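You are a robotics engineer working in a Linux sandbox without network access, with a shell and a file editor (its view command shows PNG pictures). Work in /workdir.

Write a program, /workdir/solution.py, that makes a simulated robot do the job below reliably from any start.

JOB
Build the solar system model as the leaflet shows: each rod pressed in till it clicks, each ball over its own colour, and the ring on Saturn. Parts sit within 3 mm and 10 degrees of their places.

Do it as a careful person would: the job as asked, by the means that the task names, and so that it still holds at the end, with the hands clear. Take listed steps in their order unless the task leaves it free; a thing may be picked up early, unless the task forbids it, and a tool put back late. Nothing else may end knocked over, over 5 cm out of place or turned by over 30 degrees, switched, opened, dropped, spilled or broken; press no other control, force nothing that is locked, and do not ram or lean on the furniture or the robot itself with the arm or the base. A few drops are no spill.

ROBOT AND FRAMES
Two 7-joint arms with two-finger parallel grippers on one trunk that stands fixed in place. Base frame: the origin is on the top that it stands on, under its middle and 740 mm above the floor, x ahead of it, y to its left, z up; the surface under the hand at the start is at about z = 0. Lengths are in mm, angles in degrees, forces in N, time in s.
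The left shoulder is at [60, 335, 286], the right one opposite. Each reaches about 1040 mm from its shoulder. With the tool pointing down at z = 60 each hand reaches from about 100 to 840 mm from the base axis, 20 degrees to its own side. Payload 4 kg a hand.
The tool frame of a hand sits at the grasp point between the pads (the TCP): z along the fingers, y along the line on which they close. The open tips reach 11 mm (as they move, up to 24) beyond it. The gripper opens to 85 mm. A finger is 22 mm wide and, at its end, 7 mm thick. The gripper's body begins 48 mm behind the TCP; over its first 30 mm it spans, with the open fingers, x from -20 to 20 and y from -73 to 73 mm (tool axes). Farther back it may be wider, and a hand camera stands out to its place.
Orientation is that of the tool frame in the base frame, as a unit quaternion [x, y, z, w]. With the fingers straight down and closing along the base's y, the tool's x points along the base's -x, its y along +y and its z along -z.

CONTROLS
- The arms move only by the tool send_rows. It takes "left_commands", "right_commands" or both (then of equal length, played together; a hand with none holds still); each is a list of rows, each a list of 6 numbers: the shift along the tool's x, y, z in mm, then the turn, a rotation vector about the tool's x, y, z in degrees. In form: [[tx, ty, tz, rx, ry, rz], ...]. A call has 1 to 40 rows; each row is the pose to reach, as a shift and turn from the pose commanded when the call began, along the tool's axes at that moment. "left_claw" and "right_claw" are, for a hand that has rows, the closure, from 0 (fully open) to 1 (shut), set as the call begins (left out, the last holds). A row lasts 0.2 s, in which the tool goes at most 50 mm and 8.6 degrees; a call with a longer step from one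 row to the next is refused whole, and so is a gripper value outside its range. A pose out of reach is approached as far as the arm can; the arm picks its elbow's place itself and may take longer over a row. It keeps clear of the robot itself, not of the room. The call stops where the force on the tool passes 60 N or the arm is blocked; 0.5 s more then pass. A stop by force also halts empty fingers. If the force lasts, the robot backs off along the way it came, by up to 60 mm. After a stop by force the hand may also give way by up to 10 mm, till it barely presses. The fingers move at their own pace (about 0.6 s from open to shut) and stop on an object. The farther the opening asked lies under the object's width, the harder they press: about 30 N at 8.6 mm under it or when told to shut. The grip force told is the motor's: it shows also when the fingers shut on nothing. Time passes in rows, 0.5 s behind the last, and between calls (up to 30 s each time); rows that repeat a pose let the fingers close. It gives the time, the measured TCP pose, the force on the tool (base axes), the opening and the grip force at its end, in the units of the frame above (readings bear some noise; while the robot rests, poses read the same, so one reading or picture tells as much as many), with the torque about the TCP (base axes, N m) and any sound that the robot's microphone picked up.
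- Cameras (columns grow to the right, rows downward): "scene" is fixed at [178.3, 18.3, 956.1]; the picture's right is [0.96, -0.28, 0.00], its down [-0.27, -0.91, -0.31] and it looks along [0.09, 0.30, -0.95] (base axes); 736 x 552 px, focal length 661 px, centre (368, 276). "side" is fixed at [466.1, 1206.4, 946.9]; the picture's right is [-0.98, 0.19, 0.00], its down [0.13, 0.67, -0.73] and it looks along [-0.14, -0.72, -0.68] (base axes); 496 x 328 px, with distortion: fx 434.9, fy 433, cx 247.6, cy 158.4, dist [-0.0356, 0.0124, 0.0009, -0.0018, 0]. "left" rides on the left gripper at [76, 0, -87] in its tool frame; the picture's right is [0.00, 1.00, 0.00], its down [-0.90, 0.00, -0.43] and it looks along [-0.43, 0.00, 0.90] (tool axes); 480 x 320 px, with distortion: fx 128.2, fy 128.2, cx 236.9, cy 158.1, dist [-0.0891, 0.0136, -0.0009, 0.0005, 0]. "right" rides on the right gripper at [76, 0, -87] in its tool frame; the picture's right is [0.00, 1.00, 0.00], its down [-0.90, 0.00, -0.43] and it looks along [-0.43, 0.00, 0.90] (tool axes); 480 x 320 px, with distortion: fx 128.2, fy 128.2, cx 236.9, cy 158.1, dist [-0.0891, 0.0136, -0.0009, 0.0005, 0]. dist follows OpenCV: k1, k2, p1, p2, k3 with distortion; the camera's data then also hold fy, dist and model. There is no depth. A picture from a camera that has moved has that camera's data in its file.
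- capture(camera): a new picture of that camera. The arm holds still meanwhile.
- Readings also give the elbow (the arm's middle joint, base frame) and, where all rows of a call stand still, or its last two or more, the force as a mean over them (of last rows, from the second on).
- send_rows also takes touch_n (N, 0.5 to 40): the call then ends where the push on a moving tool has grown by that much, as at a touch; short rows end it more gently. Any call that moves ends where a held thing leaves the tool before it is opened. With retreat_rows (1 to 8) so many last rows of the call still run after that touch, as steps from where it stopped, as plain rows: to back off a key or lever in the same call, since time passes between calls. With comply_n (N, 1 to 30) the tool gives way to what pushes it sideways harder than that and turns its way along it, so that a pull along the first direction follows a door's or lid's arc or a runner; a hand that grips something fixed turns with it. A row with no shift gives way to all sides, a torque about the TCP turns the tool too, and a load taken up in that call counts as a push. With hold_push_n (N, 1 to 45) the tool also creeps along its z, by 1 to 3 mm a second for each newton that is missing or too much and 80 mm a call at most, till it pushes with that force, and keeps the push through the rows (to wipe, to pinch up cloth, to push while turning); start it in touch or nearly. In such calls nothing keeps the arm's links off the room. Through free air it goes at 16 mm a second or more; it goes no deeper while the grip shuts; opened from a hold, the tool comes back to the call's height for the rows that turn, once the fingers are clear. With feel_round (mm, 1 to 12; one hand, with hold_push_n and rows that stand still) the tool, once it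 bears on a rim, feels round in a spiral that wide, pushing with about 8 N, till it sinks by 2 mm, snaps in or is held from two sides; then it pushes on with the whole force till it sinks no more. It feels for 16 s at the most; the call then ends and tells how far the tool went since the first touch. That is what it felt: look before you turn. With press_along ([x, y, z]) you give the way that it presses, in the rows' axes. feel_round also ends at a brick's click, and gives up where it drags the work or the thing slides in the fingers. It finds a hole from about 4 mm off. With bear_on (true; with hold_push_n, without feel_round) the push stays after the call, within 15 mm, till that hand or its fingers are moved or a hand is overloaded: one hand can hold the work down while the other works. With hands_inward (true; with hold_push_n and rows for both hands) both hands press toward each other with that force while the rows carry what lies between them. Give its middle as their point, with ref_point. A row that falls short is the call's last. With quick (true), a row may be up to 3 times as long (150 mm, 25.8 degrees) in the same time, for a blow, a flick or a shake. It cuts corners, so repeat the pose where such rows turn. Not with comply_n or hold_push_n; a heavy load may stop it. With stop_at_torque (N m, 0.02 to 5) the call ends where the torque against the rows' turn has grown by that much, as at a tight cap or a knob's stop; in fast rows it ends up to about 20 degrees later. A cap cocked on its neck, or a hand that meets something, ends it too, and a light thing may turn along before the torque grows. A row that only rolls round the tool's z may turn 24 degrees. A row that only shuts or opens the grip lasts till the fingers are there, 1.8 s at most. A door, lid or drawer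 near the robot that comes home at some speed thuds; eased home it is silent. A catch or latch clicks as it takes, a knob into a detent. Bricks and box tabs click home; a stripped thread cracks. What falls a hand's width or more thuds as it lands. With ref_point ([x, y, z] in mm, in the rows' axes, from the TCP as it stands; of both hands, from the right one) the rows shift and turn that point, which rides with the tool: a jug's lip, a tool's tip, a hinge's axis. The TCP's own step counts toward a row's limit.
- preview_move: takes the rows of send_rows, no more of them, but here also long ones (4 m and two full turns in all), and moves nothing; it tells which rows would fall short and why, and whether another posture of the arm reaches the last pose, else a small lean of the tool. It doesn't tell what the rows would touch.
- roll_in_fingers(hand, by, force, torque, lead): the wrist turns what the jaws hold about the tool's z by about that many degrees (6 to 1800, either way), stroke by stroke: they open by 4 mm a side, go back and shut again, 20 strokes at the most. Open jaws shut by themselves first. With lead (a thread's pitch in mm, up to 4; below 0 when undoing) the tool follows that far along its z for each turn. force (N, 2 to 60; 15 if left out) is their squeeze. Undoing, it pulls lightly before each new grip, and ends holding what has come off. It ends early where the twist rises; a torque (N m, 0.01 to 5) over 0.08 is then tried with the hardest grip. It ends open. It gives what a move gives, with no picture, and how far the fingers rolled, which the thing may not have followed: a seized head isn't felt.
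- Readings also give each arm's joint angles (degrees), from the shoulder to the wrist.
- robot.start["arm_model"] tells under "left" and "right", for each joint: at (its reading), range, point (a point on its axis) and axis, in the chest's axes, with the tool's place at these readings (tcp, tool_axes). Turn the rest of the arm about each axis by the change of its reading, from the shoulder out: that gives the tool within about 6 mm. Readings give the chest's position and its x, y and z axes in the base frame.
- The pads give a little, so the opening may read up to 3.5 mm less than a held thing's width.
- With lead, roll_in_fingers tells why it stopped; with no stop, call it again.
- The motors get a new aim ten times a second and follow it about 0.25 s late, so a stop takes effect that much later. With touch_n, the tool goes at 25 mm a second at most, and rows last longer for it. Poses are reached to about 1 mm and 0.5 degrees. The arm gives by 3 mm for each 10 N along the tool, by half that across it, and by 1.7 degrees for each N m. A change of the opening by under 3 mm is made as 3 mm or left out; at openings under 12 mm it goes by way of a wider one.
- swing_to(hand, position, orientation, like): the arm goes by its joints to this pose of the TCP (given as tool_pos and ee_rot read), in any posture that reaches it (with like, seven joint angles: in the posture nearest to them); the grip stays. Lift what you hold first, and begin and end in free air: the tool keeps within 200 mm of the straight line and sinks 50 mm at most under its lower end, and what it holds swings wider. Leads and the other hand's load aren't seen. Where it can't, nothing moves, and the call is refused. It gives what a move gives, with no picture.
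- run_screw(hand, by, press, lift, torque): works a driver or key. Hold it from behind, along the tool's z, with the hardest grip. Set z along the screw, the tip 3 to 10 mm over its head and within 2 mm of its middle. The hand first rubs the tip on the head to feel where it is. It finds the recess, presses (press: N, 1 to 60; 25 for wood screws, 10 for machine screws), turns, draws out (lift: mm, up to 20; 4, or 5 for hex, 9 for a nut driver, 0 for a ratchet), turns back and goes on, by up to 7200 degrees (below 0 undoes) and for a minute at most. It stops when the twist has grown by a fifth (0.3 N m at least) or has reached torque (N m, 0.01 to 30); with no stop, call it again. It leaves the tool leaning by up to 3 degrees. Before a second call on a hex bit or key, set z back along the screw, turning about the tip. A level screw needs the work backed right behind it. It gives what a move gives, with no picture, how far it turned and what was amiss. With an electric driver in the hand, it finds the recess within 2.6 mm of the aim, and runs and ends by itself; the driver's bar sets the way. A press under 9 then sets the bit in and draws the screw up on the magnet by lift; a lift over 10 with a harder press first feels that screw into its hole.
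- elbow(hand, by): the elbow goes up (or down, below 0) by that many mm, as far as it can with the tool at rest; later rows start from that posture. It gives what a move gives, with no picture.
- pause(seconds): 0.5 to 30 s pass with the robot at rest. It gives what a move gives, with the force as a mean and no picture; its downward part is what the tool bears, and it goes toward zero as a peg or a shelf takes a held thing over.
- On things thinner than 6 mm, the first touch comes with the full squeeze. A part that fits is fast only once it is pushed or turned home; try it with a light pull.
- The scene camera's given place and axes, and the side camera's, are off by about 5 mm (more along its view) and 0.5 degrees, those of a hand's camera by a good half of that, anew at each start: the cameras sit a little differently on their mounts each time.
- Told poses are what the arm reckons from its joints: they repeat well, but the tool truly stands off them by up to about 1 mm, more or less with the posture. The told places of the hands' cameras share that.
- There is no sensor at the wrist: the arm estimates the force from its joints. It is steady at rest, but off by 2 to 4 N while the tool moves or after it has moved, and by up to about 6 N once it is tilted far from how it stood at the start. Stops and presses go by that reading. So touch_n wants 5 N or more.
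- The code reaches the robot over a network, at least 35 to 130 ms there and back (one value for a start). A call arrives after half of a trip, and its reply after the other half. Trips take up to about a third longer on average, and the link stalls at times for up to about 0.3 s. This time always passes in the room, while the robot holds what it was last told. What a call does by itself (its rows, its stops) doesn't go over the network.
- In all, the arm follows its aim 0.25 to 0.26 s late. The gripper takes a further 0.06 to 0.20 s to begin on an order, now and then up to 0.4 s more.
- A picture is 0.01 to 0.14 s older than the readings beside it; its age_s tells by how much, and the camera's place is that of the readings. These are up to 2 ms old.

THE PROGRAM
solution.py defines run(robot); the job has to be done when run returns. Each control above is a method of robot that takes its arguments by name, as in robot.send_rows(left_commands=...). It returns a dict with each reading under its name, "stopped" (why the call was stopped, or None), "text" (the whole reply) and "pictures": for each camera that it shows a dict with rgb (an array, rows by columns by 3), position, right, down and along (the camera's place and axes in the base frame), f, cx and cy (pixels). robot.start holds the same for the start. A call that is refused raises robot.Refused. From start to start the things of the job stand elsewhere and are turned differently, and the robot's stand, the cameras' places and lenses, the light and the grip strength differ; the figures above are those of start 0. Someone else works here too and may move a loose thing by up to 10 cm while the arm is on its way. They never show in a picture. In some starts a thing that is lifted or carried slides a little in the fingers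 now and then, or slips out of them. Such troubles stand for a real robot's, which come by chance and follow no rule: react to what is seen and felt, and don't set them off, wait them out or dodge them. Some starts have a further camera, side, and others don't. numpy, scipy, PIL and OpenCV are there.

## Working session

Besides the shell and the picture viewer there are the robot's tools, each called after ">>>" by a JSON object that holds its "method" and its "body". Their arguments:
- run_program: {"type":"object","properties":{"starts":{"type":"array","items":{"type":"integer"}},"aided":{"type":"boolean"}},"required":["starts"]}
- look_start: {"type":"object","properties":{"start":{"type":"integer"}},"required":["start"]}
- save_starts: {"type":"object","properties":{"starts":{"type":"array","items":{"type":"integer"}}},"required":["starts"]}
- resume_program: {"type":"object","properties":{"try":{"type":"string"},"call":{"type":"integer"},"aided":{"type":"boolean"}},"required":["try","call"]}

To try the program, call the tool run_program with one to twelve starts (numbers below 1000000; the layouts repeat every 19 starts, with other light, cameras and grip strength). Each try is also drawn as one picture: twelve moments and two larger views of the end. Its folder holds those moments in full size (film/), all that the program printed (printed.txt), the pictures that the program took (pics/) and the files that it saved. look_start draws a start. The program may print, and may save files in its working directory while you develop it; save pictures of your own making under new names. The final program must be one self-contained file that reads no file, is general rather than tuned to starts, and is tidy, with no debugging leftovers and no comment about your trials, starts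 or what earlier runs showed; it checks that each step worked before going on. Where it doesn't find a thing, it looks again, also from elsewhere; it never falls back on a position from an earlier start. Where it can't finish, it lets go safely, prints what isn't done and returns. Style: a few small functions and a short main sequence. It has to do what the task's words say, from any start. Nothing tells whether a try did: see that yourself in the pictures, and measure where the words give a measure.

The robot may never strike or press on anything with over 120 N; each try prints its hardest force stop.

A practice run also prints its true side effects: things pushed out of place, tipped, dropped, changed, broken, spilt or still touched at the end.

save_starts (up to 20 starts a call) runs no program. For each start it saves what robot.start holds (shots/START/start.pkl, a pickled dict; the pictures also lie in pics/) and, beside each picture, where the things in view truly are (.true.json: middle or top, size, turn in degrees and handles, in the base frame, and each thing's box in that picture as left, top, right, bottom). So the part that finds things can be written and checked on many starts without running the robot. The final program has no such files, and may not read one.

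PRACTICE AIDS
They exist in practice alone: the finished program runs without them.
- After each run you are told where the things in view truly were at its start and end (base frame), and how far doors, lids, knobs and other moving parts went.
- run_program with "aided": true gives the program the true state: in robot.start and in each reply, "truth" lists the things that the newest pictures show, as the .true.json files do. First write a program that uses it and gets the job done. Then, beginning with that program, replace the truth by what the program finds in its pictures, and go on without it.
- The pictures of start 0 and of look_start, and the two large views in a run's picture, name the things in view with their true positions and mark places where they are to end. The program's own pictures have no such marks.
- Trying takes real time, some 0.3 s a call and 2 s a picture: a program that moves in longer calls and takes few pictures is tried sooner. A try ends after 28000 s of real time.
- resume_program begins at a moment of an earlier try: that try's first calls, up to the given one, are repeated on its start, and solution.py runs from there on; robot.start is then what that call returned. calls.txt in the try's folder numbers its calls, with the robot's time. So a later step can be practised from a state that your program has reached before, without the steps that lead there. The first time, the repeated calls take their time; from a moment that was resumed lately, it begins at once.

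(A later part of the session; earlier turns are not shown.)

```bash
cd /workdir; cat dev/p3_move.py; cat dev/log.py dev/x_slip.py
```

```text
# ---------------------------------------------------------------- moving
# A pose is the TCP's x, y and z, the yaw of the hand's camera side, and the fingers' tilt toward that side.

SHOULDERS = {"left": np.array([60.0, 335.0, 286.0]), "right": np.array([60.0, -335.0, 286.0])}
JOINT_SIGNS = {"left": np.array([-1, 1, 1, 1, 1, 1, 1]), "right": np.array([1, 1, -1, 1, -1, 1, -1])}
PARKING = {"left": (300, 660, 330, 50, 0), "right": (220, -110, 330, 55, 0)}
UPPER_ARM, FOREARM, HAND_LENGTH, FULL_OPENING = 421.0, 314.0, 310.0, 85.0
RISE, YAWS = np.array([0.0, 0.0, 1.0, 0.0, 0.0]), np.arange(0, 360, 7.5)

ROBOT_BODY = np.concatenate([  # the left arm's column and shoulder; the camera mast's foot, bracket and pole
    beads((60, 330, 0), (60, 330, 240), 52), beads((60, 335, 280), (60, 335, 290), 96),
    beads((0, 0, 0), (0, 0, 40), 54), beads((-100, 0, 92), (34, 0, 92), 38), beads((-20, 0, 115), (-130, 0, 700), 25)])
BOUNDS = np.array([  # planes (normal, offset) that the hands stay behind: table, wall, and the leaflet's side of the table
    (0, 0, -1, -TRAY_TOP), (0.707, -0.707, 0, 420), (0.612, -0.612, -0.5, 165)])


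class Setback(Exception):
    """A step has not worked."""


def tool_axes(pose):
    """The tool's x, y and z as columns."""
    ahead, tilt = heading(pose[..., 3]), np.radians(pose[..., 4:5])
    x = np.cos(tilt) * ahead + np.sin(tilt) * UP
    z = np.sin(tilt) * ahead - np.cos(tilt) * UP
    return np.stack([x, np.cross(z, x), z], -1)


def poses_at(point, hold, tilts, yaws=YAWS):
    """Poses of these tilts and yaws in which hold, a point in the tool's axes, lies on point."""
    poses = np.array([(0, 0, 0, yaw, tilt) for tilt in tilts for yaw in yaws], float)
    poses[:, :3] = point - tool_axes(poses) @ hold
    return poses


def righting_tilt(axis):
    """The tilt at which a direction in the tool's axes points as far up as it can."""
    return np.degrees(np.arctan2(axis[..., 0], -axis[..., 2]))


def tip(opening):
    """How far the fingers reach beyond the TCP."""
    return 11 + 57 * (np.sqrt(1 - (opening / 114 - 0.105) ** 2) - 0.767)


def hand_boxes(opening):
    """Boxes (x, y and z ranges in the tool's axes) round one half of the hand, the finger's three first."""
    t, h = tip(opening), opening / 2
    return np.reshape([
        (-11, 11, h, h + 7.5, t - 38, t), (-11, 11, h, h + 12, t - 42, t - 14), (-18, 18, h + 2, h + 30, t - 56, t - 38),
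        (-20, 20, 8, 0.4 * h + 56, -80, t - 52), (-20, 20, 0, 30, -80, -48), (-42, 42, 0, 60, -110, -72),
        (-46, 46, 0, 46, -340, -110), (58, 98, 0, 18, -118, -74), (30, 78, 0, 46, -180, -135),
        (-66, -30, 0, 28, -150, -95)], (-1, 3, 2))


def corners(boxes):
    """The corners of the boxes and of their mirror images in the other half of the hand."""
    half = np.array([list(itertools.product(*box)) for box in boxes])
    return np.concatenate([half, half * [1, -1, 1]])


def clearance(positions, axes, opening, spheres, load=None):
    """For each place of the tool, the least gap between the hand, with its load, and the obstacles."""
    boxes = hand_boxes(opening)
    local = (spheres[:, :3] - positions[:, None]) @ axes
    local[..., 1] = np.abs(local[..., 1])
    gaps = [(np.linalg.norm(local - local.clip(*box.T), axis=-1) - spheres[:, 3]).min(1)
            for box in (*boxes, *([load.box] if load else []))]
    body = positions[:, None] + corners(boxes[2:]).reshape(-1, 3) @ axes.transpose(0, 2, 1)
    return np.minimum(np.min(gaps, 0), (BOUNDS[:, 3] - body @ BOUNDS[:, :3].T).min((1, 2)))


def crowding(gap, wanted):
    """The cost of a gap: none from the wanted one on, 1 at half of it, and prohibitive at a touch."""
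    return (2 * np.maximum(1 - gap / wanted, 0)) ** 2 + 5 * np.maximum(1.5 - gap, 0)


def cheapest(options):
    """Of pairs (cost, choice), the one that costs least."""
    return min(options, key=lambda option: option[0])


def detours(start, goal):
    """Poses beside and above the straight line between two poses, turned like the one or the other."""
    way = goal[:3] - start[:3]
    aside = unit(np.cross(UP, way))
    for along, side, height, ends in itertools.product((0.3, 0.7), (-90, 0, 90), (130, 190, 250), (start, goal)):
        yield np.r_[(start[:3] + along * way + side * aside)[:2], height, ends[3:]]


def turned(order, *angles):
    return Rotation.from_euler(order, np.stack(angles, -1), degrees=True)


class Load:
    """How a part sits in a hand: its middle, its axis and a box round it, in the tool's axes."""
    def __init__(self, part, position, axes):
        self.part, self.middle, self.axis = part, (part.pos - position) @ axes * [1, 0, 1], part.axis @ axes
        self.tilt = righting_tilt(self.axis)
        reach = np.maximum(np.abs(part.foot * self.axis), part.width / 2)
        self.box = np.c_[self.middle - reach, self.middle + reach]


class Hand:
    """One arm. pose and frame are the pose and the axes last commanded; barred lists poses it has failed to reach."""
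    def __init__(self, robot, side):
        self.robot, self.side, self.shoulder, self.mount = robot, side, SHOULDERS[side], np.zeros(6)
        self.load, self.barred, self.clicked = None, [], False
        self.read(robot.start)
        self.take_stock()

    def read(self, reply):
        self.pos = np.array(reply[f"{self.side}_tool_pos"], float)
        self.axes = Rotation.from_quat(reply[f"{self.side}_ee_rot"]).as_matrix()
        self.force = np.array(reply[f"{self.side}_ft_force"], float)
        self.opening, self.elbow_height = reply[f"{self.side}_opening"], reply[f"{self.side}_elbow"][2]
        self.stopped = reply["stopped"]
        self.clicked |= bool(re.search("heard.*(snap|click)", reply["text"]))
        if self.load and (self.opening < self.load.part.width / 2 or "left the tool" in (self.stopped or "")):
            self.load = None
            self.take_stock()
            raise Setback("it slipped out of the fingers")

    def take_stock(self):
        self.pose = np.r_[self.pos, bearing(np.cross(UP, self.axes[:, 1])), righting_tilt(UP @ self.axes)]
        self.frame = self.axes

    def joints(self, poses):
        """The joint angles that reach the poses with the elbow straight up."""
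        axes = tool_axes(poses)
        x, y, z = (poses[:, :3] - HAND_LENGTH * axes[..., 2] - self.shoulder).T
        span = np.sqrt(x * x + y * y + z * z).clip(150, UPPER_ARM + FOREARM - 1)
        rise = np.arctan2(z, np.hypot(x, y)) + np.arccos((span ** 2 + UPPER_ARM ** 2 - FOREARM ** 2) / (2 * span * UPPER_ARM))
        bend = np.arccos((span ** 2 - UPPER_ARM ** 2 - FOREARM ** 2) / (2 * UPPER_ARM * FOREARM))
        swing, pitch, bend = np.degrees([np.arctan2(y, x), np.pi / 2 - rise, bend])
        wrist = turned("ZY", swing, pitch + bend).inv() * Rotation.from_matrix(axes * [-1, -1, 1])
        return np.c_[swing, pitch, 0 * swing, bend, wrist.as_euler("ZYZ", degrees=True)]

    def sweep(self, start, end, count=16):
        """The tool's positions and axes, and the joint angles, while these go evenly from one pose to the other."""
        q = np.linspace(*self.joints(np.array([start, end])), count).T
        upper, fore = turned("ZY", q[0], q[1]), turned("ZY", q[0], q[1] + q[3])
        tool = fore * turned("ZYZ", q[4], q[5], q[6] + 180)
        positions = self.shoulder + upper.apply(UPPER_ARM * UP) + fore.apply(FOREARM * UP) + tool.apply(HAND_LENGTH * UP)
        return positions, tool.as_matrix(), q.T

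    def strain(self, poses):
        """The cost of poses for the joints: large near their limits, near a straight wrist, and behind the mast."""
        swing, _, _, bend, twist, flex, roll = self.joints(poses).T
        excess = [swing - 90, 4 * (bend - 141), 35 - bend, 2 * (22 - flex), flex - 105, abs(twist) - 135, abs(roll) - 150]
        cost = (roll / 250) ** 2 + (twist / 200) ** 2 + sum((np.maximum(e, 0) / 4) ** 2 for e in excess)
        for pose in self.barred:
            apart = np.linalg.norm(tool_axes(poses) - tool_axes(pose), axis=(1, 2)) / 0.6
            cost += 5 * np.exp(-apart ** 2 - (np.linalg.norm(poses[:, :3] - pose[:3], axis=1) / 80) ** 2)
        return cost

    def rate(self, poses, opening, spheres, margin=14, lifts=(0, 15, 30, 45)):
        """The cost of coming down to each of the poses, from the arm's joints and from what stands near."""
        cost = np.max([self.strain(poses + lift * RISE) for lift in lifts], 0)
        easy = poses[cost < 10]
        gaps = [clearance(easy[:, :3] + lift * UP, tool_axes(easy), opening, spheres) for lift in lifts]
        cost[cost < 10] += crowding(np.min(gaps, 0), margin)
        return cost

    def send(self, rows, **options):
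        self.read(self.robot.send_rows(**{f"{self.side}_commands": np.asarray(rows).tolist()}, **options))

    def push(self, shift, step=1.5, **options):
        """Goes straight on by shift, where the hand may meet something."""
        count, way = min(1 + int(np.linalg.norm(shift) / step), 40), unit(shift)
        self.send(np.linspace(0, np.r_[shift @ self.frame, 0, 0, 0], count + 1)[1:], **options)
        self.pose = self.pose + np.r_[way * ((self.pos - self.pose[:3]) @ way) if self.stopped else shift, 0, 0]

    def give_up(self, pose, why):
        self.barred.append(pose)
        self.take_stock()
        raise Setback(f"the {self.side} hand did not get there ({why})")

    def check_arrival(self):
        if self.stopped or np.linalg.norm(self.pos - self.pose[:3]) > 6:
            self.give_up(self.pose, self.stopped or "out of reach")

    def move(self, point, step=30.0):
        """Goes straight to a point through free air."""
        self.push(point[:3] - self.pose[:3], step)
        self.check_arrival()

    def rise(self, height, step=10.0):
        """Goes straight up; where the arm cannot, it draws back along its fingers instead."""
        self.push(height * UP, step)
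        if self.stopped or np.linalg.norm(self.pos - self.pose[:3]) > 6:
            self.take_stock()
            self.move(self.pos - height * self.axes[:, 2], step)

    def swing(self, goal):
        """Goes to a pose by the joints, elbow up; in stages where the way bows so much that the arm would leave it."""
        positions, _, postures = self.sweep(self.pose, goal)
        sag = self.shoulder[2] + UPPER_ARM * np.cos(np.radians(postures[0, 1])) - self.elbow_height
        if sag > 25:
            self.read(self.robot.elbow(hand=self.side, by=float(sag)))
        bow = np.linalg.norm(positions - np.linspace(self.pose[:3], goal[:3], len(positions)), axis=1).max()
        for position, axes, posture in list(zip(*self.sweep(self.pose, goal, 2 + int(bow / 120))))[1:]:
            try:
                self.read(self.robot.swing_to(
                    hand=self.side, position=position.tolist(), orientation=Rotation.from_matrix(axes).as_quat().tolist(),
                    like=(posture * JOINT_SIGNS[self.side]).tolist()))
            except self.robot.Refused as refusal:
                self.give_up(goal, refusal)
            if self.stopped:
                break
        self.pose, self.frame = goal, tool_axes(goal)
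        self.check_arrival()

    def route(self, goal, spheres):
        """Poses to swing through, from above the hand to above goal, that keep the hand and its load clear."""
        def gaps(positions, axes, *_):
            return clearance(positions, axes, self.opening, spheres, self.load)

        def crossing(start, end):
            return 8 * crowding(gaps(*self.sweep(start, end)), 35).mean()

        def lifted(pose):
            poses = pose + np.outer((0, 30, 60, 100, 150), RISE)
            trouble = self.strain(poses) / 2 + 1.5 * crowding(gaps(poses[:, :3], tool_axes(poses)), 35)
            return list(zip(np.maximum.accumulate(trouble) + poses[:, 2] / 300, poses))

        starts, ends = lifted(self.pose), lifted(goal)
        cost, direct = cheapest((a + crossing(start, end) + b, [start, end]) for a, start in starts for b, end in ends)
        room, options = gaps(*self.sweep(*direct)), [(cost, direct)]
        for via in detours(self.pose, goal) if room.min() < min(20, room[0] - 3, room[-1] - 3) else []:
            effort = self.strain(via[None])[0] + via[2] / 300
            if effort < 3:
                (a, start), (b, end) = (cheapest((a + crossing(pose, via), pose) for a, pose in each) for each in (starts, ends))
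                options.append((a + effort + b, [start, via, end]))
        return cheapest(options)[1]

    def travel(self, goal, spheres):
        """Rises, crosses over, and comes down at goal."""
        if np.abs(goal - self.pose).max() > 0.5:
            start, *others = self.route(goal, spheres)
            if start[2] > self.pose[2]:
                self.rise(start[2] - self.pose[2], 30)
            for pose in others:
                self.swing(pose)
            if self.pose[2] > goal[2]:
                self.move(goal)

    def grip(self, opening):
        self.load = None
        self.send(np.zeros((4, 6)), **{f"{self.side}_claw": float(np.clip(1 - opening / FULL_OPENING, 0, 1))})

    def look(self):
        fingers = self.pos + corners(hand_boxes(self.opening)[:5]) @ self.axes.T
        return View(self.robot.capture(camera=self.side)["pictures"][self.side], self.mount, fingers)


# ======================= development logging (not part of the final program)
import pickle, time, traceback, functools
np.set_printoptions(precision=1, suppress=True, linewidth=200)
DEV = dict(t=0, truth=None, n=0, views=[], bench=None, part=None, calls=0, score=0, stage=None)
_out = open('trace.txt', 'w')
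def say(*a): print(f"[{DEV['calls']} {DEV['t']:.0f}]", *a, flush=True, file=_out)
_print = print
def print(*a, **k):
    _print(*a, **k)
    if 'file' not in k: say('PRINT', *a)
def true_of(part, near=None):
    T = DEV['truth'] or []
    key = 'planet ring' if part.name == 'ring' else {'white': 'short rod', 'grey': 'medium rod', 'black': 'long rod'}[part.name.split()[0]] if isinstance(part, Rod) else part.name
    c = [t for t in T if t['name'] == key]
    near = part.pos if near is None else near
    if not c or near is None: return None
    t = min(c, key=lambda t: np.linalg.norm(np.array(t['centre']) - near))
    return (np.array(t['centre']) - near, t['tilt']) if np.linalg.norm(np.array(t['centre']) - near) < 40 or not isinstance(part, Rod) else None
def record(cam, h=None):
    b = DEV['bench']
    DEV['views'].append(dict(call=DEV['calls'], hand=cam, pos=h and h.pos, R=h and h.axes, opening=h and h.opening, mount=(h.mount if h else b.scene_mount).copy(), pic=DEV['pic'], truth=DEV['truth'],
        part=DEV['part'] and DEV['part'].name, stage=DEV.get('stage'), disc=b.disc, rack=b.rack, tray=b.tray, stand=b.stand, hold=h and h.load and (h.load.middle, h.load.tilt), parts={p.name: (p.pos, p.axis, p.done) for p in b.parts}, mounts={k: x.mount.copy() for k, x in b.hands.items()}, scene_mount=b.scene_mount.copy(), nests=list(b.nests)))
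class Spy:
    def __init__(s, robot): s.r = robot; s.start = robot.start; s.Refused = robot.Refused
    def __getattr__(s, name):
        def call(**kw):
            r = getattr(s.r, name)(**kw); DEV['calls'] += 1
            DEV['t'] = r.get('t', DEV['t'])
            if name == 'elbow': say('   ELBOW', kw, r[kw['hand'] + '_joint angles'])
            if name == 'capture':
                DEV['truth'] = r.get('truth'); DEV['pic'] = r['pictures'][kw['camera']]
                if kw['camera'] == 'scene': record('scene')
            extra = [l for l in r['text'].split('\n') if l and not l.startswith(('left_', 'right_', 'chest', 't:', 'left joints', 'right joints', 'truth', 'stops so far')) and 'force on the tool changed' not in l]
            if extra and name != 'capture': say('   !', ' | '.join(e[:160] for e in extra))
            return r
        return call
def wrap(owner, name, after, before=None):
    f = owner[name] if isinstance(owner, dict) else getattr(owner, name)
    def g(*a, **k):
        if before: before(*a, **k)
        r = f(*a, **k); after(r, *a, **k); return r
    owner.__setitem__(name, g) if isinstance(owner, dict) else setattr(owner, name, g)
G = globals()
nop = lambda *a, **k: None
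wrap(Hand, 'look', lambda v, h: record(h.side, h))
wrap(Bench, '__init__', lambda r, b, *a: DEV.update(bench=b))
def stage(name): return lambda *a, **k: DEV.update(stage=name)
wrap(G, 'calibrate', lambda r, *a: say('calib', np.round(r[0], 2).tolist(), r[1], f'{r[2]:.2f}', len(a[0])))
wrap(G, 'spot', lambda r, b, v, p, *a, **k: (DEV.update(score=r), DEV['stage'] == 'search' and say(f'   search {r:.2f}', p.pos, p.axis.round(2).tolist(), true_of(p))))
wrap(G, 'fit_part', lambda r, v, p, *a: say(f'   fit {len(v)}v score {DEV["score"]:.2f} sup {r:.2f}', p.pos, '' if p.upright else p.axis.round(2).tolist(), 'moved', p.pos - DEV['rough'], 'true', true_of(p)), lambda v, p, *a: DEV.update(rough=p.pos.copy()))
wrap(G, 'fit_disc', lambda r, v, rough, *a, **k: DEV.get('stage') in ('carry', 'install') and say('   disc', None if r is None else (r[:4] - rough[:4]).round(1)))
wrap(G, 'get_ready', lambda r, b: say('ready', b.scene_mount[:3], {p.name[:3]: true_of(p) and true_of(p)[0][:2].round().tolist() for p in b.parts[8:]}))
wrap(G, 'install', nop, lambda b, p: (DEV.update(part=p, stage='install'), say('==', p.name)))
wrap(G, 'spot_hole', lambda r, v, p: say(f'   hole {len(v)}v dark {r[1]:.2f} tilt {np.degrees(np.arccos(-r[0][2])):.0f}', (-r[0]).round(2).tolist(), 'believed', p.axis.round(2).tolist(), 'true', true_of(p)))
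wrap(G, 'plan_turn', lambda r, *a: say('   turn', r[0].side, r[1], r[2].round()))
wrap(G, 'put_down', lambda r, b, h, t: say('   put', h.pose, DEV['part'].pos, DEV['part'].axis.round(2).tolist()))
for _n in ('examine', 'measure', 'search', 'confirm', 'let_go', 'put_down'): wrap(G, _n, nop, stage(_n))
wrap(G, 'take', lambda r, b, h, *a: say('   took', h.side, h.pose, 'open', h.opening, 'hold', h.load.middle, f'{h.load.tilt:.1f}'), stage('take'))
wrap(G, 'carry', lambda r, *a: say('   seat', r), stage('carry'))
def _push(r, h, shift, *a, **k):
    if DEV.get('stage') == 'lower' and 'touch_n' in k and (h.stopped or k.get('step') != 4):
        d = h.pos - DEV['seat'][:3]; DEV['hops'].append(f"({d[0]:.1f},{d[1]:.1f}){d[2]:.1f}{'' if h.stopped else 'n'}")
    if DEV.get('stage') == 'press': DEV['hops'].append(f"{h.pos[2] - DEV['seat'][2]:.1f}/{h.force[2]:.0f}")
wrap(Hand, 'push', _push)
wrap(G, 'lower_in', nop, lambda h, p, s, *a: DEV.update(stage='lower', hops=[], seat=s))
_li = lower_in
def lower_in(*a):
    try: return _li(*a)
    finally: say('   hops', *DEV['hops']); DEV['stage'] = 'after'
_ph = press_home
def press_home(b, h, rod):
    DEV.update(stage='press', hops=[], seat=b.goal(rod) + (rod.foot + tip(0)) * UP)
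    try: return _ph(b, h, rod)
    finally: say('   press', h.pose[3:], *DEV['hops']); DEV['stage'] = 'after'
wrap(G, 'review', lambda r, b: say('review', [p.name for p in b.parts if not p.done]), lambda b: DEV.update(stage='review'))
wrap(G, 'likeness', lambda r, v, p, c: DEV['stage'] == 'review' and say('   like', p.name, f'{r.max():.2f}'))
wrap(Hand, 'route', lambda r, h, g, s: len(r) > 2 and say('   via', h.side, *r))
wrap(G, 'lay_down', lambda r, b, p: say('   laid', p.pos, p.head.round(2).tolist()))
_run = run
def run(robot):
    t0 = time.time()
    try: _run(Spy(robot))
    except Exception: print(traceback.format_exc())
    finally:
        pickle.dump(DEV['views'], open('log.pkl', 'wb')); print('end', f'{time.time() - t0:.0f} s real, cpu {time.process_time():.0f}')

DROPS = {'white rod of uranus': .8, 'grey rod of earth': .8, 'black rod of jupiter': .75, 'black rod of sun': .55, 'neptune ball': .6, 'venus ball': .45, 'jupiter ball': .7, 'ring': .5}
_carry = carry
def carry(bench, hand, part):
    if part.name in DROPS:
        frac = DROPS.pop(part.name)
        start, goal = hand.pos + hand.axes @ hand.load.middle, bench.goal(part)
        at = start + frac * (goal - start); at[2] = max(start[2], goal[2] + part.entry) + 15
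        way = unit((goal - start) * [1, 1, 0])
        pose = best_pose(hand, poses_at(at - 30 * way, hand.load.middle, [hand.load.tilt]), 60, bench.obstacles())[0]
        hand.travel(pose, bench.obstacles())
        hand.load = None
        hand.push(50 * way, step=14, **{f'{hand.side}_claw': max(0.0, 1 - open_for(part) / 85)})
        say('DROP', part.name, at)
        raise Setback('practice drop')
    return _carry(bench, hand, part)
```

```bash
cd /workdir; cat dev/p2_see.py; cat dev/resume.py dev/x_t1.py dev/lib.py
```

```text
# ---------------------------------------------------------------- seeing

WORK_AREA = np.array([[-150.0, -150.0], [750.0, 750.0]])
OPPONENT = np.array([[0.33, 0.34, 0.33], [1.0, -1.0, 0.0], [0.6, 0.6, -1.2]])


class View:
    """A picture with its camera. blind holds boxes (eight corners each) that hide what lies behind them."""
    def __init__(self, picture, mount=np.zeros(6), blind=()):
        self.eye = np.array(picture["position"], float)
        self.axes = np.array([picture[k] for k in ("right", "down", "along")], float)
        self.focal = np.array([picture["f"], picture.get("fy", picture["f"])])
        self.centre = np.array([picture["cx"], picture["cy"]])
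        self.lens = np.array(picture.get("dist", np.zeros(5)), float)
        moved = self.remounted(mount)
        self.eye, self.axes = moved.eye, moved.axes
        rgb = np.asarray(picture["rgb"], np.float32)[..., :3]
        self.bright = np.percentile(rgb.mean(-1), 85)
        self.image = cv2.resize(rgb, None, fx=2, fy=2, interpolation=cv2.INTER_CUBIC).clip(0, 255)
        for corners in blind:
            cv2.fillConvexPoly(self.image, cv2.convexHull(np.int32(2 * self.project(corners) + 1)), [np.nan] * 3)

    def hide(self, spheres):
        """Blanks out what these spheres (x, y, z, radius) cover."""
        for *centre, radius in spheres:
            u, v, w = np.int32(2 * self.project(centre + radius * np.r_[[0 * UP], self.axes[:2]]) + 1)
            cv2.circle(self.image, u.tolist(), int(min(np.linalg.norm([v - u, w - u], axis=1))), [np.nan] * 3, -1)

    def remounted(self, mount):
        """The same picture from a camera that is shifted and turned by mount, in its own axes."""
        view = copy.copy(self)
        view.eye = self.eye + mount[:3] @ self.axes
        view.axes = Rotation.from_rotvec(mount[3:], degrees=True).as_matrix() @ self.axes
        return view

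    def project(self, points):
        seen = (points - self.eye) @ self.axes.T
        depth = np.maximum(seen[..., 2], 0.3 * np.linalg.norm(seen, axis=-1))
        x, y = seen[..., 0] / depth, seen[..., 1] / depth
        k1, k2, p1, p2, k3 = self.lens
        r2 = x * x + y * y
        gain = 1 + r2 * (k1 + r2 * (k2 + r2 * k3)) + 2 * (p1 * y + p2 * x)
        return np.stack([x * gain + p2 * r2, y * gain + p1 * r2], -1) * self.focal + self.centre

    def colours(self, pixels):
        """Colours at these pixels; NaN where hidden or outside the picture."""
        count = pixels.size // 2
        where = np.resize(np.float32(2 * pixels + 0.5), (count // 1024 + 1, 1024, 2))
        seen = cv2.remap(self.image, where, None, cv2.INTER_LINEAR, borderValue=[np.nan] * 3)
        return seen.reshape(-1, 3)[:count].reshape(*pixels.shape[:-1], 3)

    def traced(self, points, normals):
        pixels = self.project(points)
        return pixels, unit(self.project(points + 0.1 * normals) - pixels)

    def contrast(self, a, b):
        """How much two colours differ, relative to their brightness."""
        return np.linalg.norm((a - b) @ OPPONENT.T, axis=-1) / (0.5 * (a + b).mean(-1) + 0.3 * self.bright)

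    def edges(self, points, normals, reach):
        """The strongest edge within reach pixels across each outline point: pixel, direction and weight."""
        pixels, across = self.traced(points, normals)
        steps = np.arange(-reach - 0.75, reach + 0.76, 0.25)
        profile = self.colours(pixels[:, None] + steps[:, None] * across[:, None])
        slope = np.linalg.norm((profile[:, 4:] - profile[:, :-4]) @ OPPONENT.T, axis=-1)
        visible = np.isfinite(slope).all(1)
        slope, steps, row = np.nan_to_num(slope), steps[2:-2], np.arange(len(pixels))
        peaks = (slope[:, 1:-1] >= slope[:, 2:]) & (slope[:, 1:-1] >= slope[:, :-2])
        best = 1 + (peaks * slope[:, 1:-1] / (1 + (steps[1:-1] / reach) ** 2)).argmax(1)
        before, peak, after = (slope[row, best + k] for k in (-1, 0, 1))
        shift = steps[best] + 0.125 * np.clip((after - before) / (2 * peak - before - after + 1e-6), -1, 1)
        weight = np.clip((peak / self.bright - 0.01) / 0.04, 0, 1) * peaks.any(1)
        return pixels + shift[:, None] * across, across, np.where(visible, weight, np.nan)


def fit(model, start, spread, reaches=(3, 2, 1.5)):
    """Fits model(values) -> [(view, points, normals)] to the edges in the views.

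    Gives the values and, for each outline point, how well an edge supports it (NaN where hidden)."""
    start, spread = np.array(start, float), np.r_[spread, 0.3]
    values = np.r_[start, 0]
    for reach in reaches:
        found = [view.edges(points, normals, reach) for view, points, normals in model(values[:-1])]
        pixels, across, weight = (np.concatenate(each) for each in zip(*found))

        def gaps(v):
            traced = np.concatenate([view.project(points) for view, points, _ in model(v[:-1])])
            return ((traced - pixels) * across).sum(1) + v[-1]

        def misfit(v):
            g = gaps(v)
            soft = np.sign(g) * np.sqrt(np.log1p((g / 0.4) ** 2))
            return np.r_[soft * np.nan_to_num(weight), (v - np.r_[start, 0]) / spread]

        values = least_squares(misfit, values, x_scale=spread, xtol=1e-4).x
    return values[:-1], weight * (np.abs(gaps(values)) < 0.7)


def share(values):
    """The mean along the last axis, in which hidden samples count only where they are most."""
    return np.nansum(values, -1) / np.maximum(np.isfinite(values).sum(-1), 0.5 * values.shape[-1])


def likeness(view, part, centres):
    """For each centre, from 0 to 1, how much the view looks as if the part were there."""
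    logs = np.log(view.colours(view.project(part.body(centres, view.eye))) + 15)
    tone = np.stack([logs[..., 0] - logs[..., 1], logs[..., 1] - logs[..., 2],
                     logs.mean(-1) - np.log(view.bright + 15)], -1)
    slack = np.r_[0.1 + 0.25 * np.abs(part.tone[:2]), 0.45]
    score = share(np.exp(-0.5 * (((tone - part.tone) / slack) ** 2).sum(-1)))
    worth = score > 0.15
    pixels, across = view.traced(*part.outline(centres[worth], view.eye))
    step = view.contrast(view.colours(pixels - 1.3 * across), view.colours(pixels + 1.3 * across))
    score[~worth] = 0
    score[worth] = np.sqrt(score[worth]) * share(np.tanh(step / 0.14) ** 2)
    return score


def grid(area, z, step):
    x, y = np.meshgrid(*(np.arange(low, high + step / 2, step) for low, high in np.transpose(area)))
    return np.stack([x, y, np.full_like(x, z)], -1)


def around(point, reach):
    return np.array([point[:2] - reach, point[:2] + reach])


def best_pattern(maps, offsets, cells, yaws):
    """The pose (x, y, z, yaw) at which score maps over the grid cells, each read at its offset, add up most."""
    step, best = cells[0, 1, 0] - cells[0, 0, 0], (-np.inf, None)
    maps = [maximum_filter(m, 2).astype(np.float32) for m in maps]
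    for yaw in yaws:
        shifts = placed(offsets, [0, 0, 0, yaw])[:, :2] / step
        total = sum(cv2.warpAffine(m, np.c_[np.eye(2), -0.5 - s], m.shape[::-1]) for m, s in zip(maps, shifts))
        if total.max() > best[0]:
            best = total.max(), np.r_[cells.reshape(-1, 3)[total.argmax()], yaw]
    return best[1], best[0] / len(maps)


def spot_disc(view, area=WORK_AREA, yaws=np.arange(0, 360, 2)):
    """Rough pose of the disc, from its pattern of bright rings on a dark ground."""
    cells = grid(area, DISC_TOP, 2)
    level = np.nan_to_num(np.log(view.colours(view.project(cells)).max(-1) + 15), nan=4.0).astype(np.float32)
    radius = 2 * np.hypot(*np.mgrid[-9:10, -9:10])
    hole, ring, ground = (cv2.filter2D(level, -1, np.float32(band / band.sum())) for band in
                          (radius < 3, (radius > 6.5) & (radius < 11), (radius > 13.5) & (radius < 18)))
    ringness = np.clip(np.minimum(ring - hole, ring - ground), 0, 0.4)
    return best_pattern([ringness] * len(SOCKETS), list(SOCKETS.values()), cells, yaws)[0]


def fit_disc(view, rough, trusted=False):
    """The disc's exact pose as this view sees it, or None if its sockets and its rim are not there."""
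    start, out = np.r_[rough[:2], DISC_TOP, rough[3], 0, 0], heading(np.arange(0, 360, 3))
    skyline = out[((placed(DISC_RADIUS * out, start) - view.eye) * placed(out, [0, 0, 0, start[3]])).sum(1) > 10]

    def model(pose):
        rim = placed(DISC_RADIUS * skyline, pose)
        sockets = joined(zip(*circle(placed(list(SOCKETS.values()), pose), SOCKET_RADIUS, view.eye, 32)))
        return [(view, *sockets), (view, rim, unit(np.cross(rim - view.eye, np.cross(UP, rim - pose[:3]))))]

    spread = [3, 3, 0.5, 1, 0.1, 0.1] if trusted else [10, 10, 10, 3, 0.6, 0.6]
    pose, support = fit(model, start, spread, (3, 2, 2, 1.5))
    sockets, rim = np.split(support, [32 * len(SOCKETS)])
    found, rimmed = (share(sockets.reshape(-1, 32)) > 0.55).sum(), np.nansum(rim) / max(np.isfinite(rim).sum(), 20)
    return pose if (found >= 4 and rimmed > 0.6) or (trusted and found and rimmed > 0.72) else None


def calibrate(views, discs):
    """The camera's mount and the disc's pose on which several views agree; and how far one still disagrees."""
    sockets = list(SOCKETS.values())
    seen = [view.project(placed(sockets, disc)) for view, disc in zip(views, discs)]

    def misfit(v):
        true, play = placed(sockets, [v[6], v[7], DISC_TOP, v[8]]), v[9:].reshape(-1, 3)
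        gaps = [view.remounted(v[:6]).project(true + p) - pixels for view, pixels, p in zip(views, seen, play)]
        return np.r_[np.ravel(gaps) / 0.1, v[:3] / 3, v[3:6] / 0.2, v[9:] / 0.5]

    best = least_squares(misfit, np.r_[np.zeros(6), discs[-1][[0, 1, 3]], np.zeros(3 * len(views))]).x
    return best[:6], np.insert(best[6:9], 2, DISC_TOP), np.abs(best[9:]).max()


def outside(cells, taken):
    """Which cells lie outside all the circles (x, y, radius) that are taken."""
    taken = np.reshape(taken, (-1, 3))
    return (np.linalg.norm(cells[..., None, :2] - taken[:, :2], axis=-1) > taken[:, 2]).all(-1)


def spot_holder(view, parts, places, floor, taken):
    """The pose of the rack or the tray, from most of its parts standing at their places; None if none shows."""
    cells = grid(WORK_AREA, floor, 2.5)
    free = outside(cells, taken)
    maps = [likeness(view, part, cells + part.foot * UP) * free for part in parts]
    pose, score = best_pattern(maps, places, cells, np.arange(0, 360, 1.5))
    return pose if score > 0.33 else None


def novelty(view, earlier, points):
    """For each point, from 0 to 1, how much it has changed since the earlier picture of the same camera."""
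    pixels = view.project(points)
    return np.nan_to_num(np.tanh(view.contrast(view.colours(pixels), earlier.colours(pixels)) / 0.08) ** 2, nan=1)


def fit_part(views, part, spread):
    """Moves the part's place, and a lying rod's axis, onto the edges; gives the share of its outline they support."""
    axis, sway = part.axis, 0.1 if isinstance(part, Rod) and not part.upright else 1e-4

    def model(v):
        part.pos, part.axis = v[:3], unit(axis + v[3] * np.cross(UP, axis) + v[4] * UP)
        return [(view, *part.outline(part.pos, view.eye, 64)) for view in views]

    values, support = fit(model, np.r_[part.pos, 0, 0], np.r_[spread, sway, sway])
    model(values)
    return share(support)


def spot_hole(views, ball):
    """The direction from the ball's middle in which its hole shows as a dark spot, and how dark that is."""
    height = np.linspace(-0.85, 0.999, 2500)[:, None]
    ways = np.sqrt(1 - height ** 2) * heading(137.508 * np.arange(len(height))) + height * UP
    across, turn = unit(np.cross(ways, UP))[:, None], heading(np.arange(0, 360, 45))
    out = turn[:, :1] * across + turn[:, 1:2] * np.cross(ways[:, None], across)
    mouth, lip = (ball.pos + ball.foot * ways[:, None] + radius * out for radius in (2.3, BALL_FLAT + 1))
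    total, weights = 0, 0.15
    for view in views:
        inner, outer = (np.log(view.colours(view.project(points)).max(-1) + 10) for points in (mouth, lip))
        dark = np.sort(outer, 1)[:, 1:4].mean(1) - inner.mean(1)
        weight = np.clip(ways @ unit(view.eye - ball.pos) - 0.3, 0, 1) * np.isfinite(dark)
        total, weights = total + weight * np.nan_to_num(dark), weights + weight
    return ways[(total / weights).argmax()], (total / weights).max()
# usage: resume.py RUN CALL [names of parts to do, in order] -> dev/x_res.py
import sys, base64
exec(open('/workdir/dev/lib.py').read())
run, call, order = sys.argv[1], int(sys.argv[2]), sys.argv[3:]
ls = [l for l in L(run) if l['call'] <= call]; last = ls[-1]
first = [l for l in ls if l['hand'] == 'scene' and l['part'] is None][-1]
after = next(l for l in ls if l['part'])
mounts = last.get('mounts') or {h: next((l['mount'] for l in ls[::-1] if l['hand'] == h), np.zeros(6)) for h in ('left', 'right')}
def pp(v): return (v[0], v[1], v[2]) if len(v) == 3 else (v[0], UP, v[1])
pic = dict(first['pic']); png = base64.b64encode(cv2.imencode('.png', np.array(pic.pop('rgb')))[1]).decode()
def lit(x):
    if isinstance(x, np.ndarray): return f'np.array({x.tolist()})'
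    if isinstance(x, dict): return '{' + ', '.join(f'{k!r}: {lit(v)}' for k, v in x.items()) + '}'
    if isinstance(x, (tuple, list)): return '[' + ', '.join(map(lit, x)) + ']'
    return repr(x.item() if isinstance(x, np.generic) else x)
S = dict(nests=last.get("nests", []), disc=last['disc'], rack=last['rack'], tray=last['tray'], stand=last['stand'], scene_mount=first['mount'], mounts=mounts, pic=pic,
         parts={k: pp(v) for k, v in last['parts'].items()}, first={k: pp(v) for k, v in after['parts'].items()})
open('/workdir/dev/x_res.py', 'w').write(f'''
S = {lit(S)}
PNG = {png!r}
def restore(robot):
    import base64
    b = Bench(robot)
    b.disc, b.rack, b.tray, b.stand, b.scene_mount = (S[k] for k in ('disc', 'rack', 'tray', 'stand', 'scene_mount'))
    for k, h in b.hands.items(): h.mount = S['mounts'][k]
    b.first_view = View(dict(S['pic'], rgb=cv2.imdecode(np.frombuffer(base64.b64decode(PNG), np.uint8), cv2.IMREAD_UNCHANGED)), b.scene_mount)
    for p in b.parts: p.pos, p.axis, p.done = S['first'][p.name]
    b.first_view.hide(b.known())
    for p in b.parts: p.pos, p.axis, p.done = S['parts'][p.name]
    b.nests = [np.array(n) for n in S["nests"]]
    return b
''')
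print({k: (v[0] if v[0] is None else v[0].round().tolist(), v[2]) for k, v in S['parts'].items()})

def _run(robot):
    b = restore(robot)
    by = {p.name: p for p in b.parts}
    for p in [p for p in b.parts if p.pos is None][::-1]:
        DEV['part'] = p; say('== search', p.name)
        try: search(b, p)
        except Setback as e: say(e)
    for name in ('mercury ball', 'earth ball', 'uranus ball', 'white rod of uranus', 'white rod of neptune'):
        p = DEV['part'] = by[name]; say('==', name)
        insist(b, name, approach, p, attempts=2)
        say('RESULT', name, p.pos, p.axis, true_of(p))
    let_go(b)
    robot.capture(camera='scene')
import sys,pickle,json,glob,time,os
exec(''.join(open(f'/workdir/dev/{f}.py').read() for f in ('p1_kit','p2_see','p3_move','p4_job')))
np.set_printoptions(precision=1,suppress=True,linewidth=200)
def log(run): return pickle.load(open(glob.glob(f'/workdir/runs/{run:03d}_*/log.pkl')[0],'rb'))
def mk(l,blind=True):
    return View(l['pic'],l['mount'],l['pos']+corners(hand_boxes(l['opening'])[:5])@l['R'].T if blind else ())
def truth(l,name): return [t for t in l['truth'] or [] if t['name']==name]
def crop(l,centre,half=30,scale=7,pts=(),text=''):
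    v=mk(l,False); c=np.int32(v.project(np.array(centre,float))); im=np.array(l['pic']['rgb'])[...,:3]
    im=cv2.copyMakeBorder(im,300,300,300,300,cv2.BORDER_CONSTANT); x,y=np.clip(c,-200,600)+300
    im=cv2.resize(im[y-half:y+half,x-half:x+half],None,fx=scale,fy=scale,interpolation=cv2.INTER_CUBIC)
    for P,col in zip(pts,[(255,0,0),(0,255,0),(0,128,255)]):
        for u in (v.project(P)-c+half+.5)*scale: cv2.circle(im,tuple(np.int32(u).tolist()),1,col,-1)
    cv2.putText(im,text or str(l['call']),(3,14),0,.5,(255,0,255),1)
    return im
def sheet(ims,cols,path='/workdir/tmp/m1.png'):
    ims=list(ims); ims+=[np.zeros_like(ims[0])]*(-len(ims)%cols)
    cv2.imwrite(path,np.vstack([np.hstack(ims[i:i+cols]) for i in range(0,len(ims),cols)])[...,::-1])
def L(r): return pickle.load(open(f'/workdir/runs/{r}/log.pkl','rb'))
class R0: start=pickle.load(open('/workdir/shots/0/start.pkl','rb'))
def bench_at(l):
    b=Bench(R0); b.disc,b.rack,b.tray,b.stand=l['disc'],l['rack'],l['tray'],l['stand']
    for p in b.parts: p.pos,p.axis,p.done=l['parts'][p.name]
    return b,next((p for p in b.parts if p.name==l['part']),None)
def mk(l,blind=True):
    return View(l['pic'],l['mount'],l['pos']+corners(hand_boxes(l['opening'])[:5])@l['R'].T if blind and l['hand']!='scene' else ())
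```

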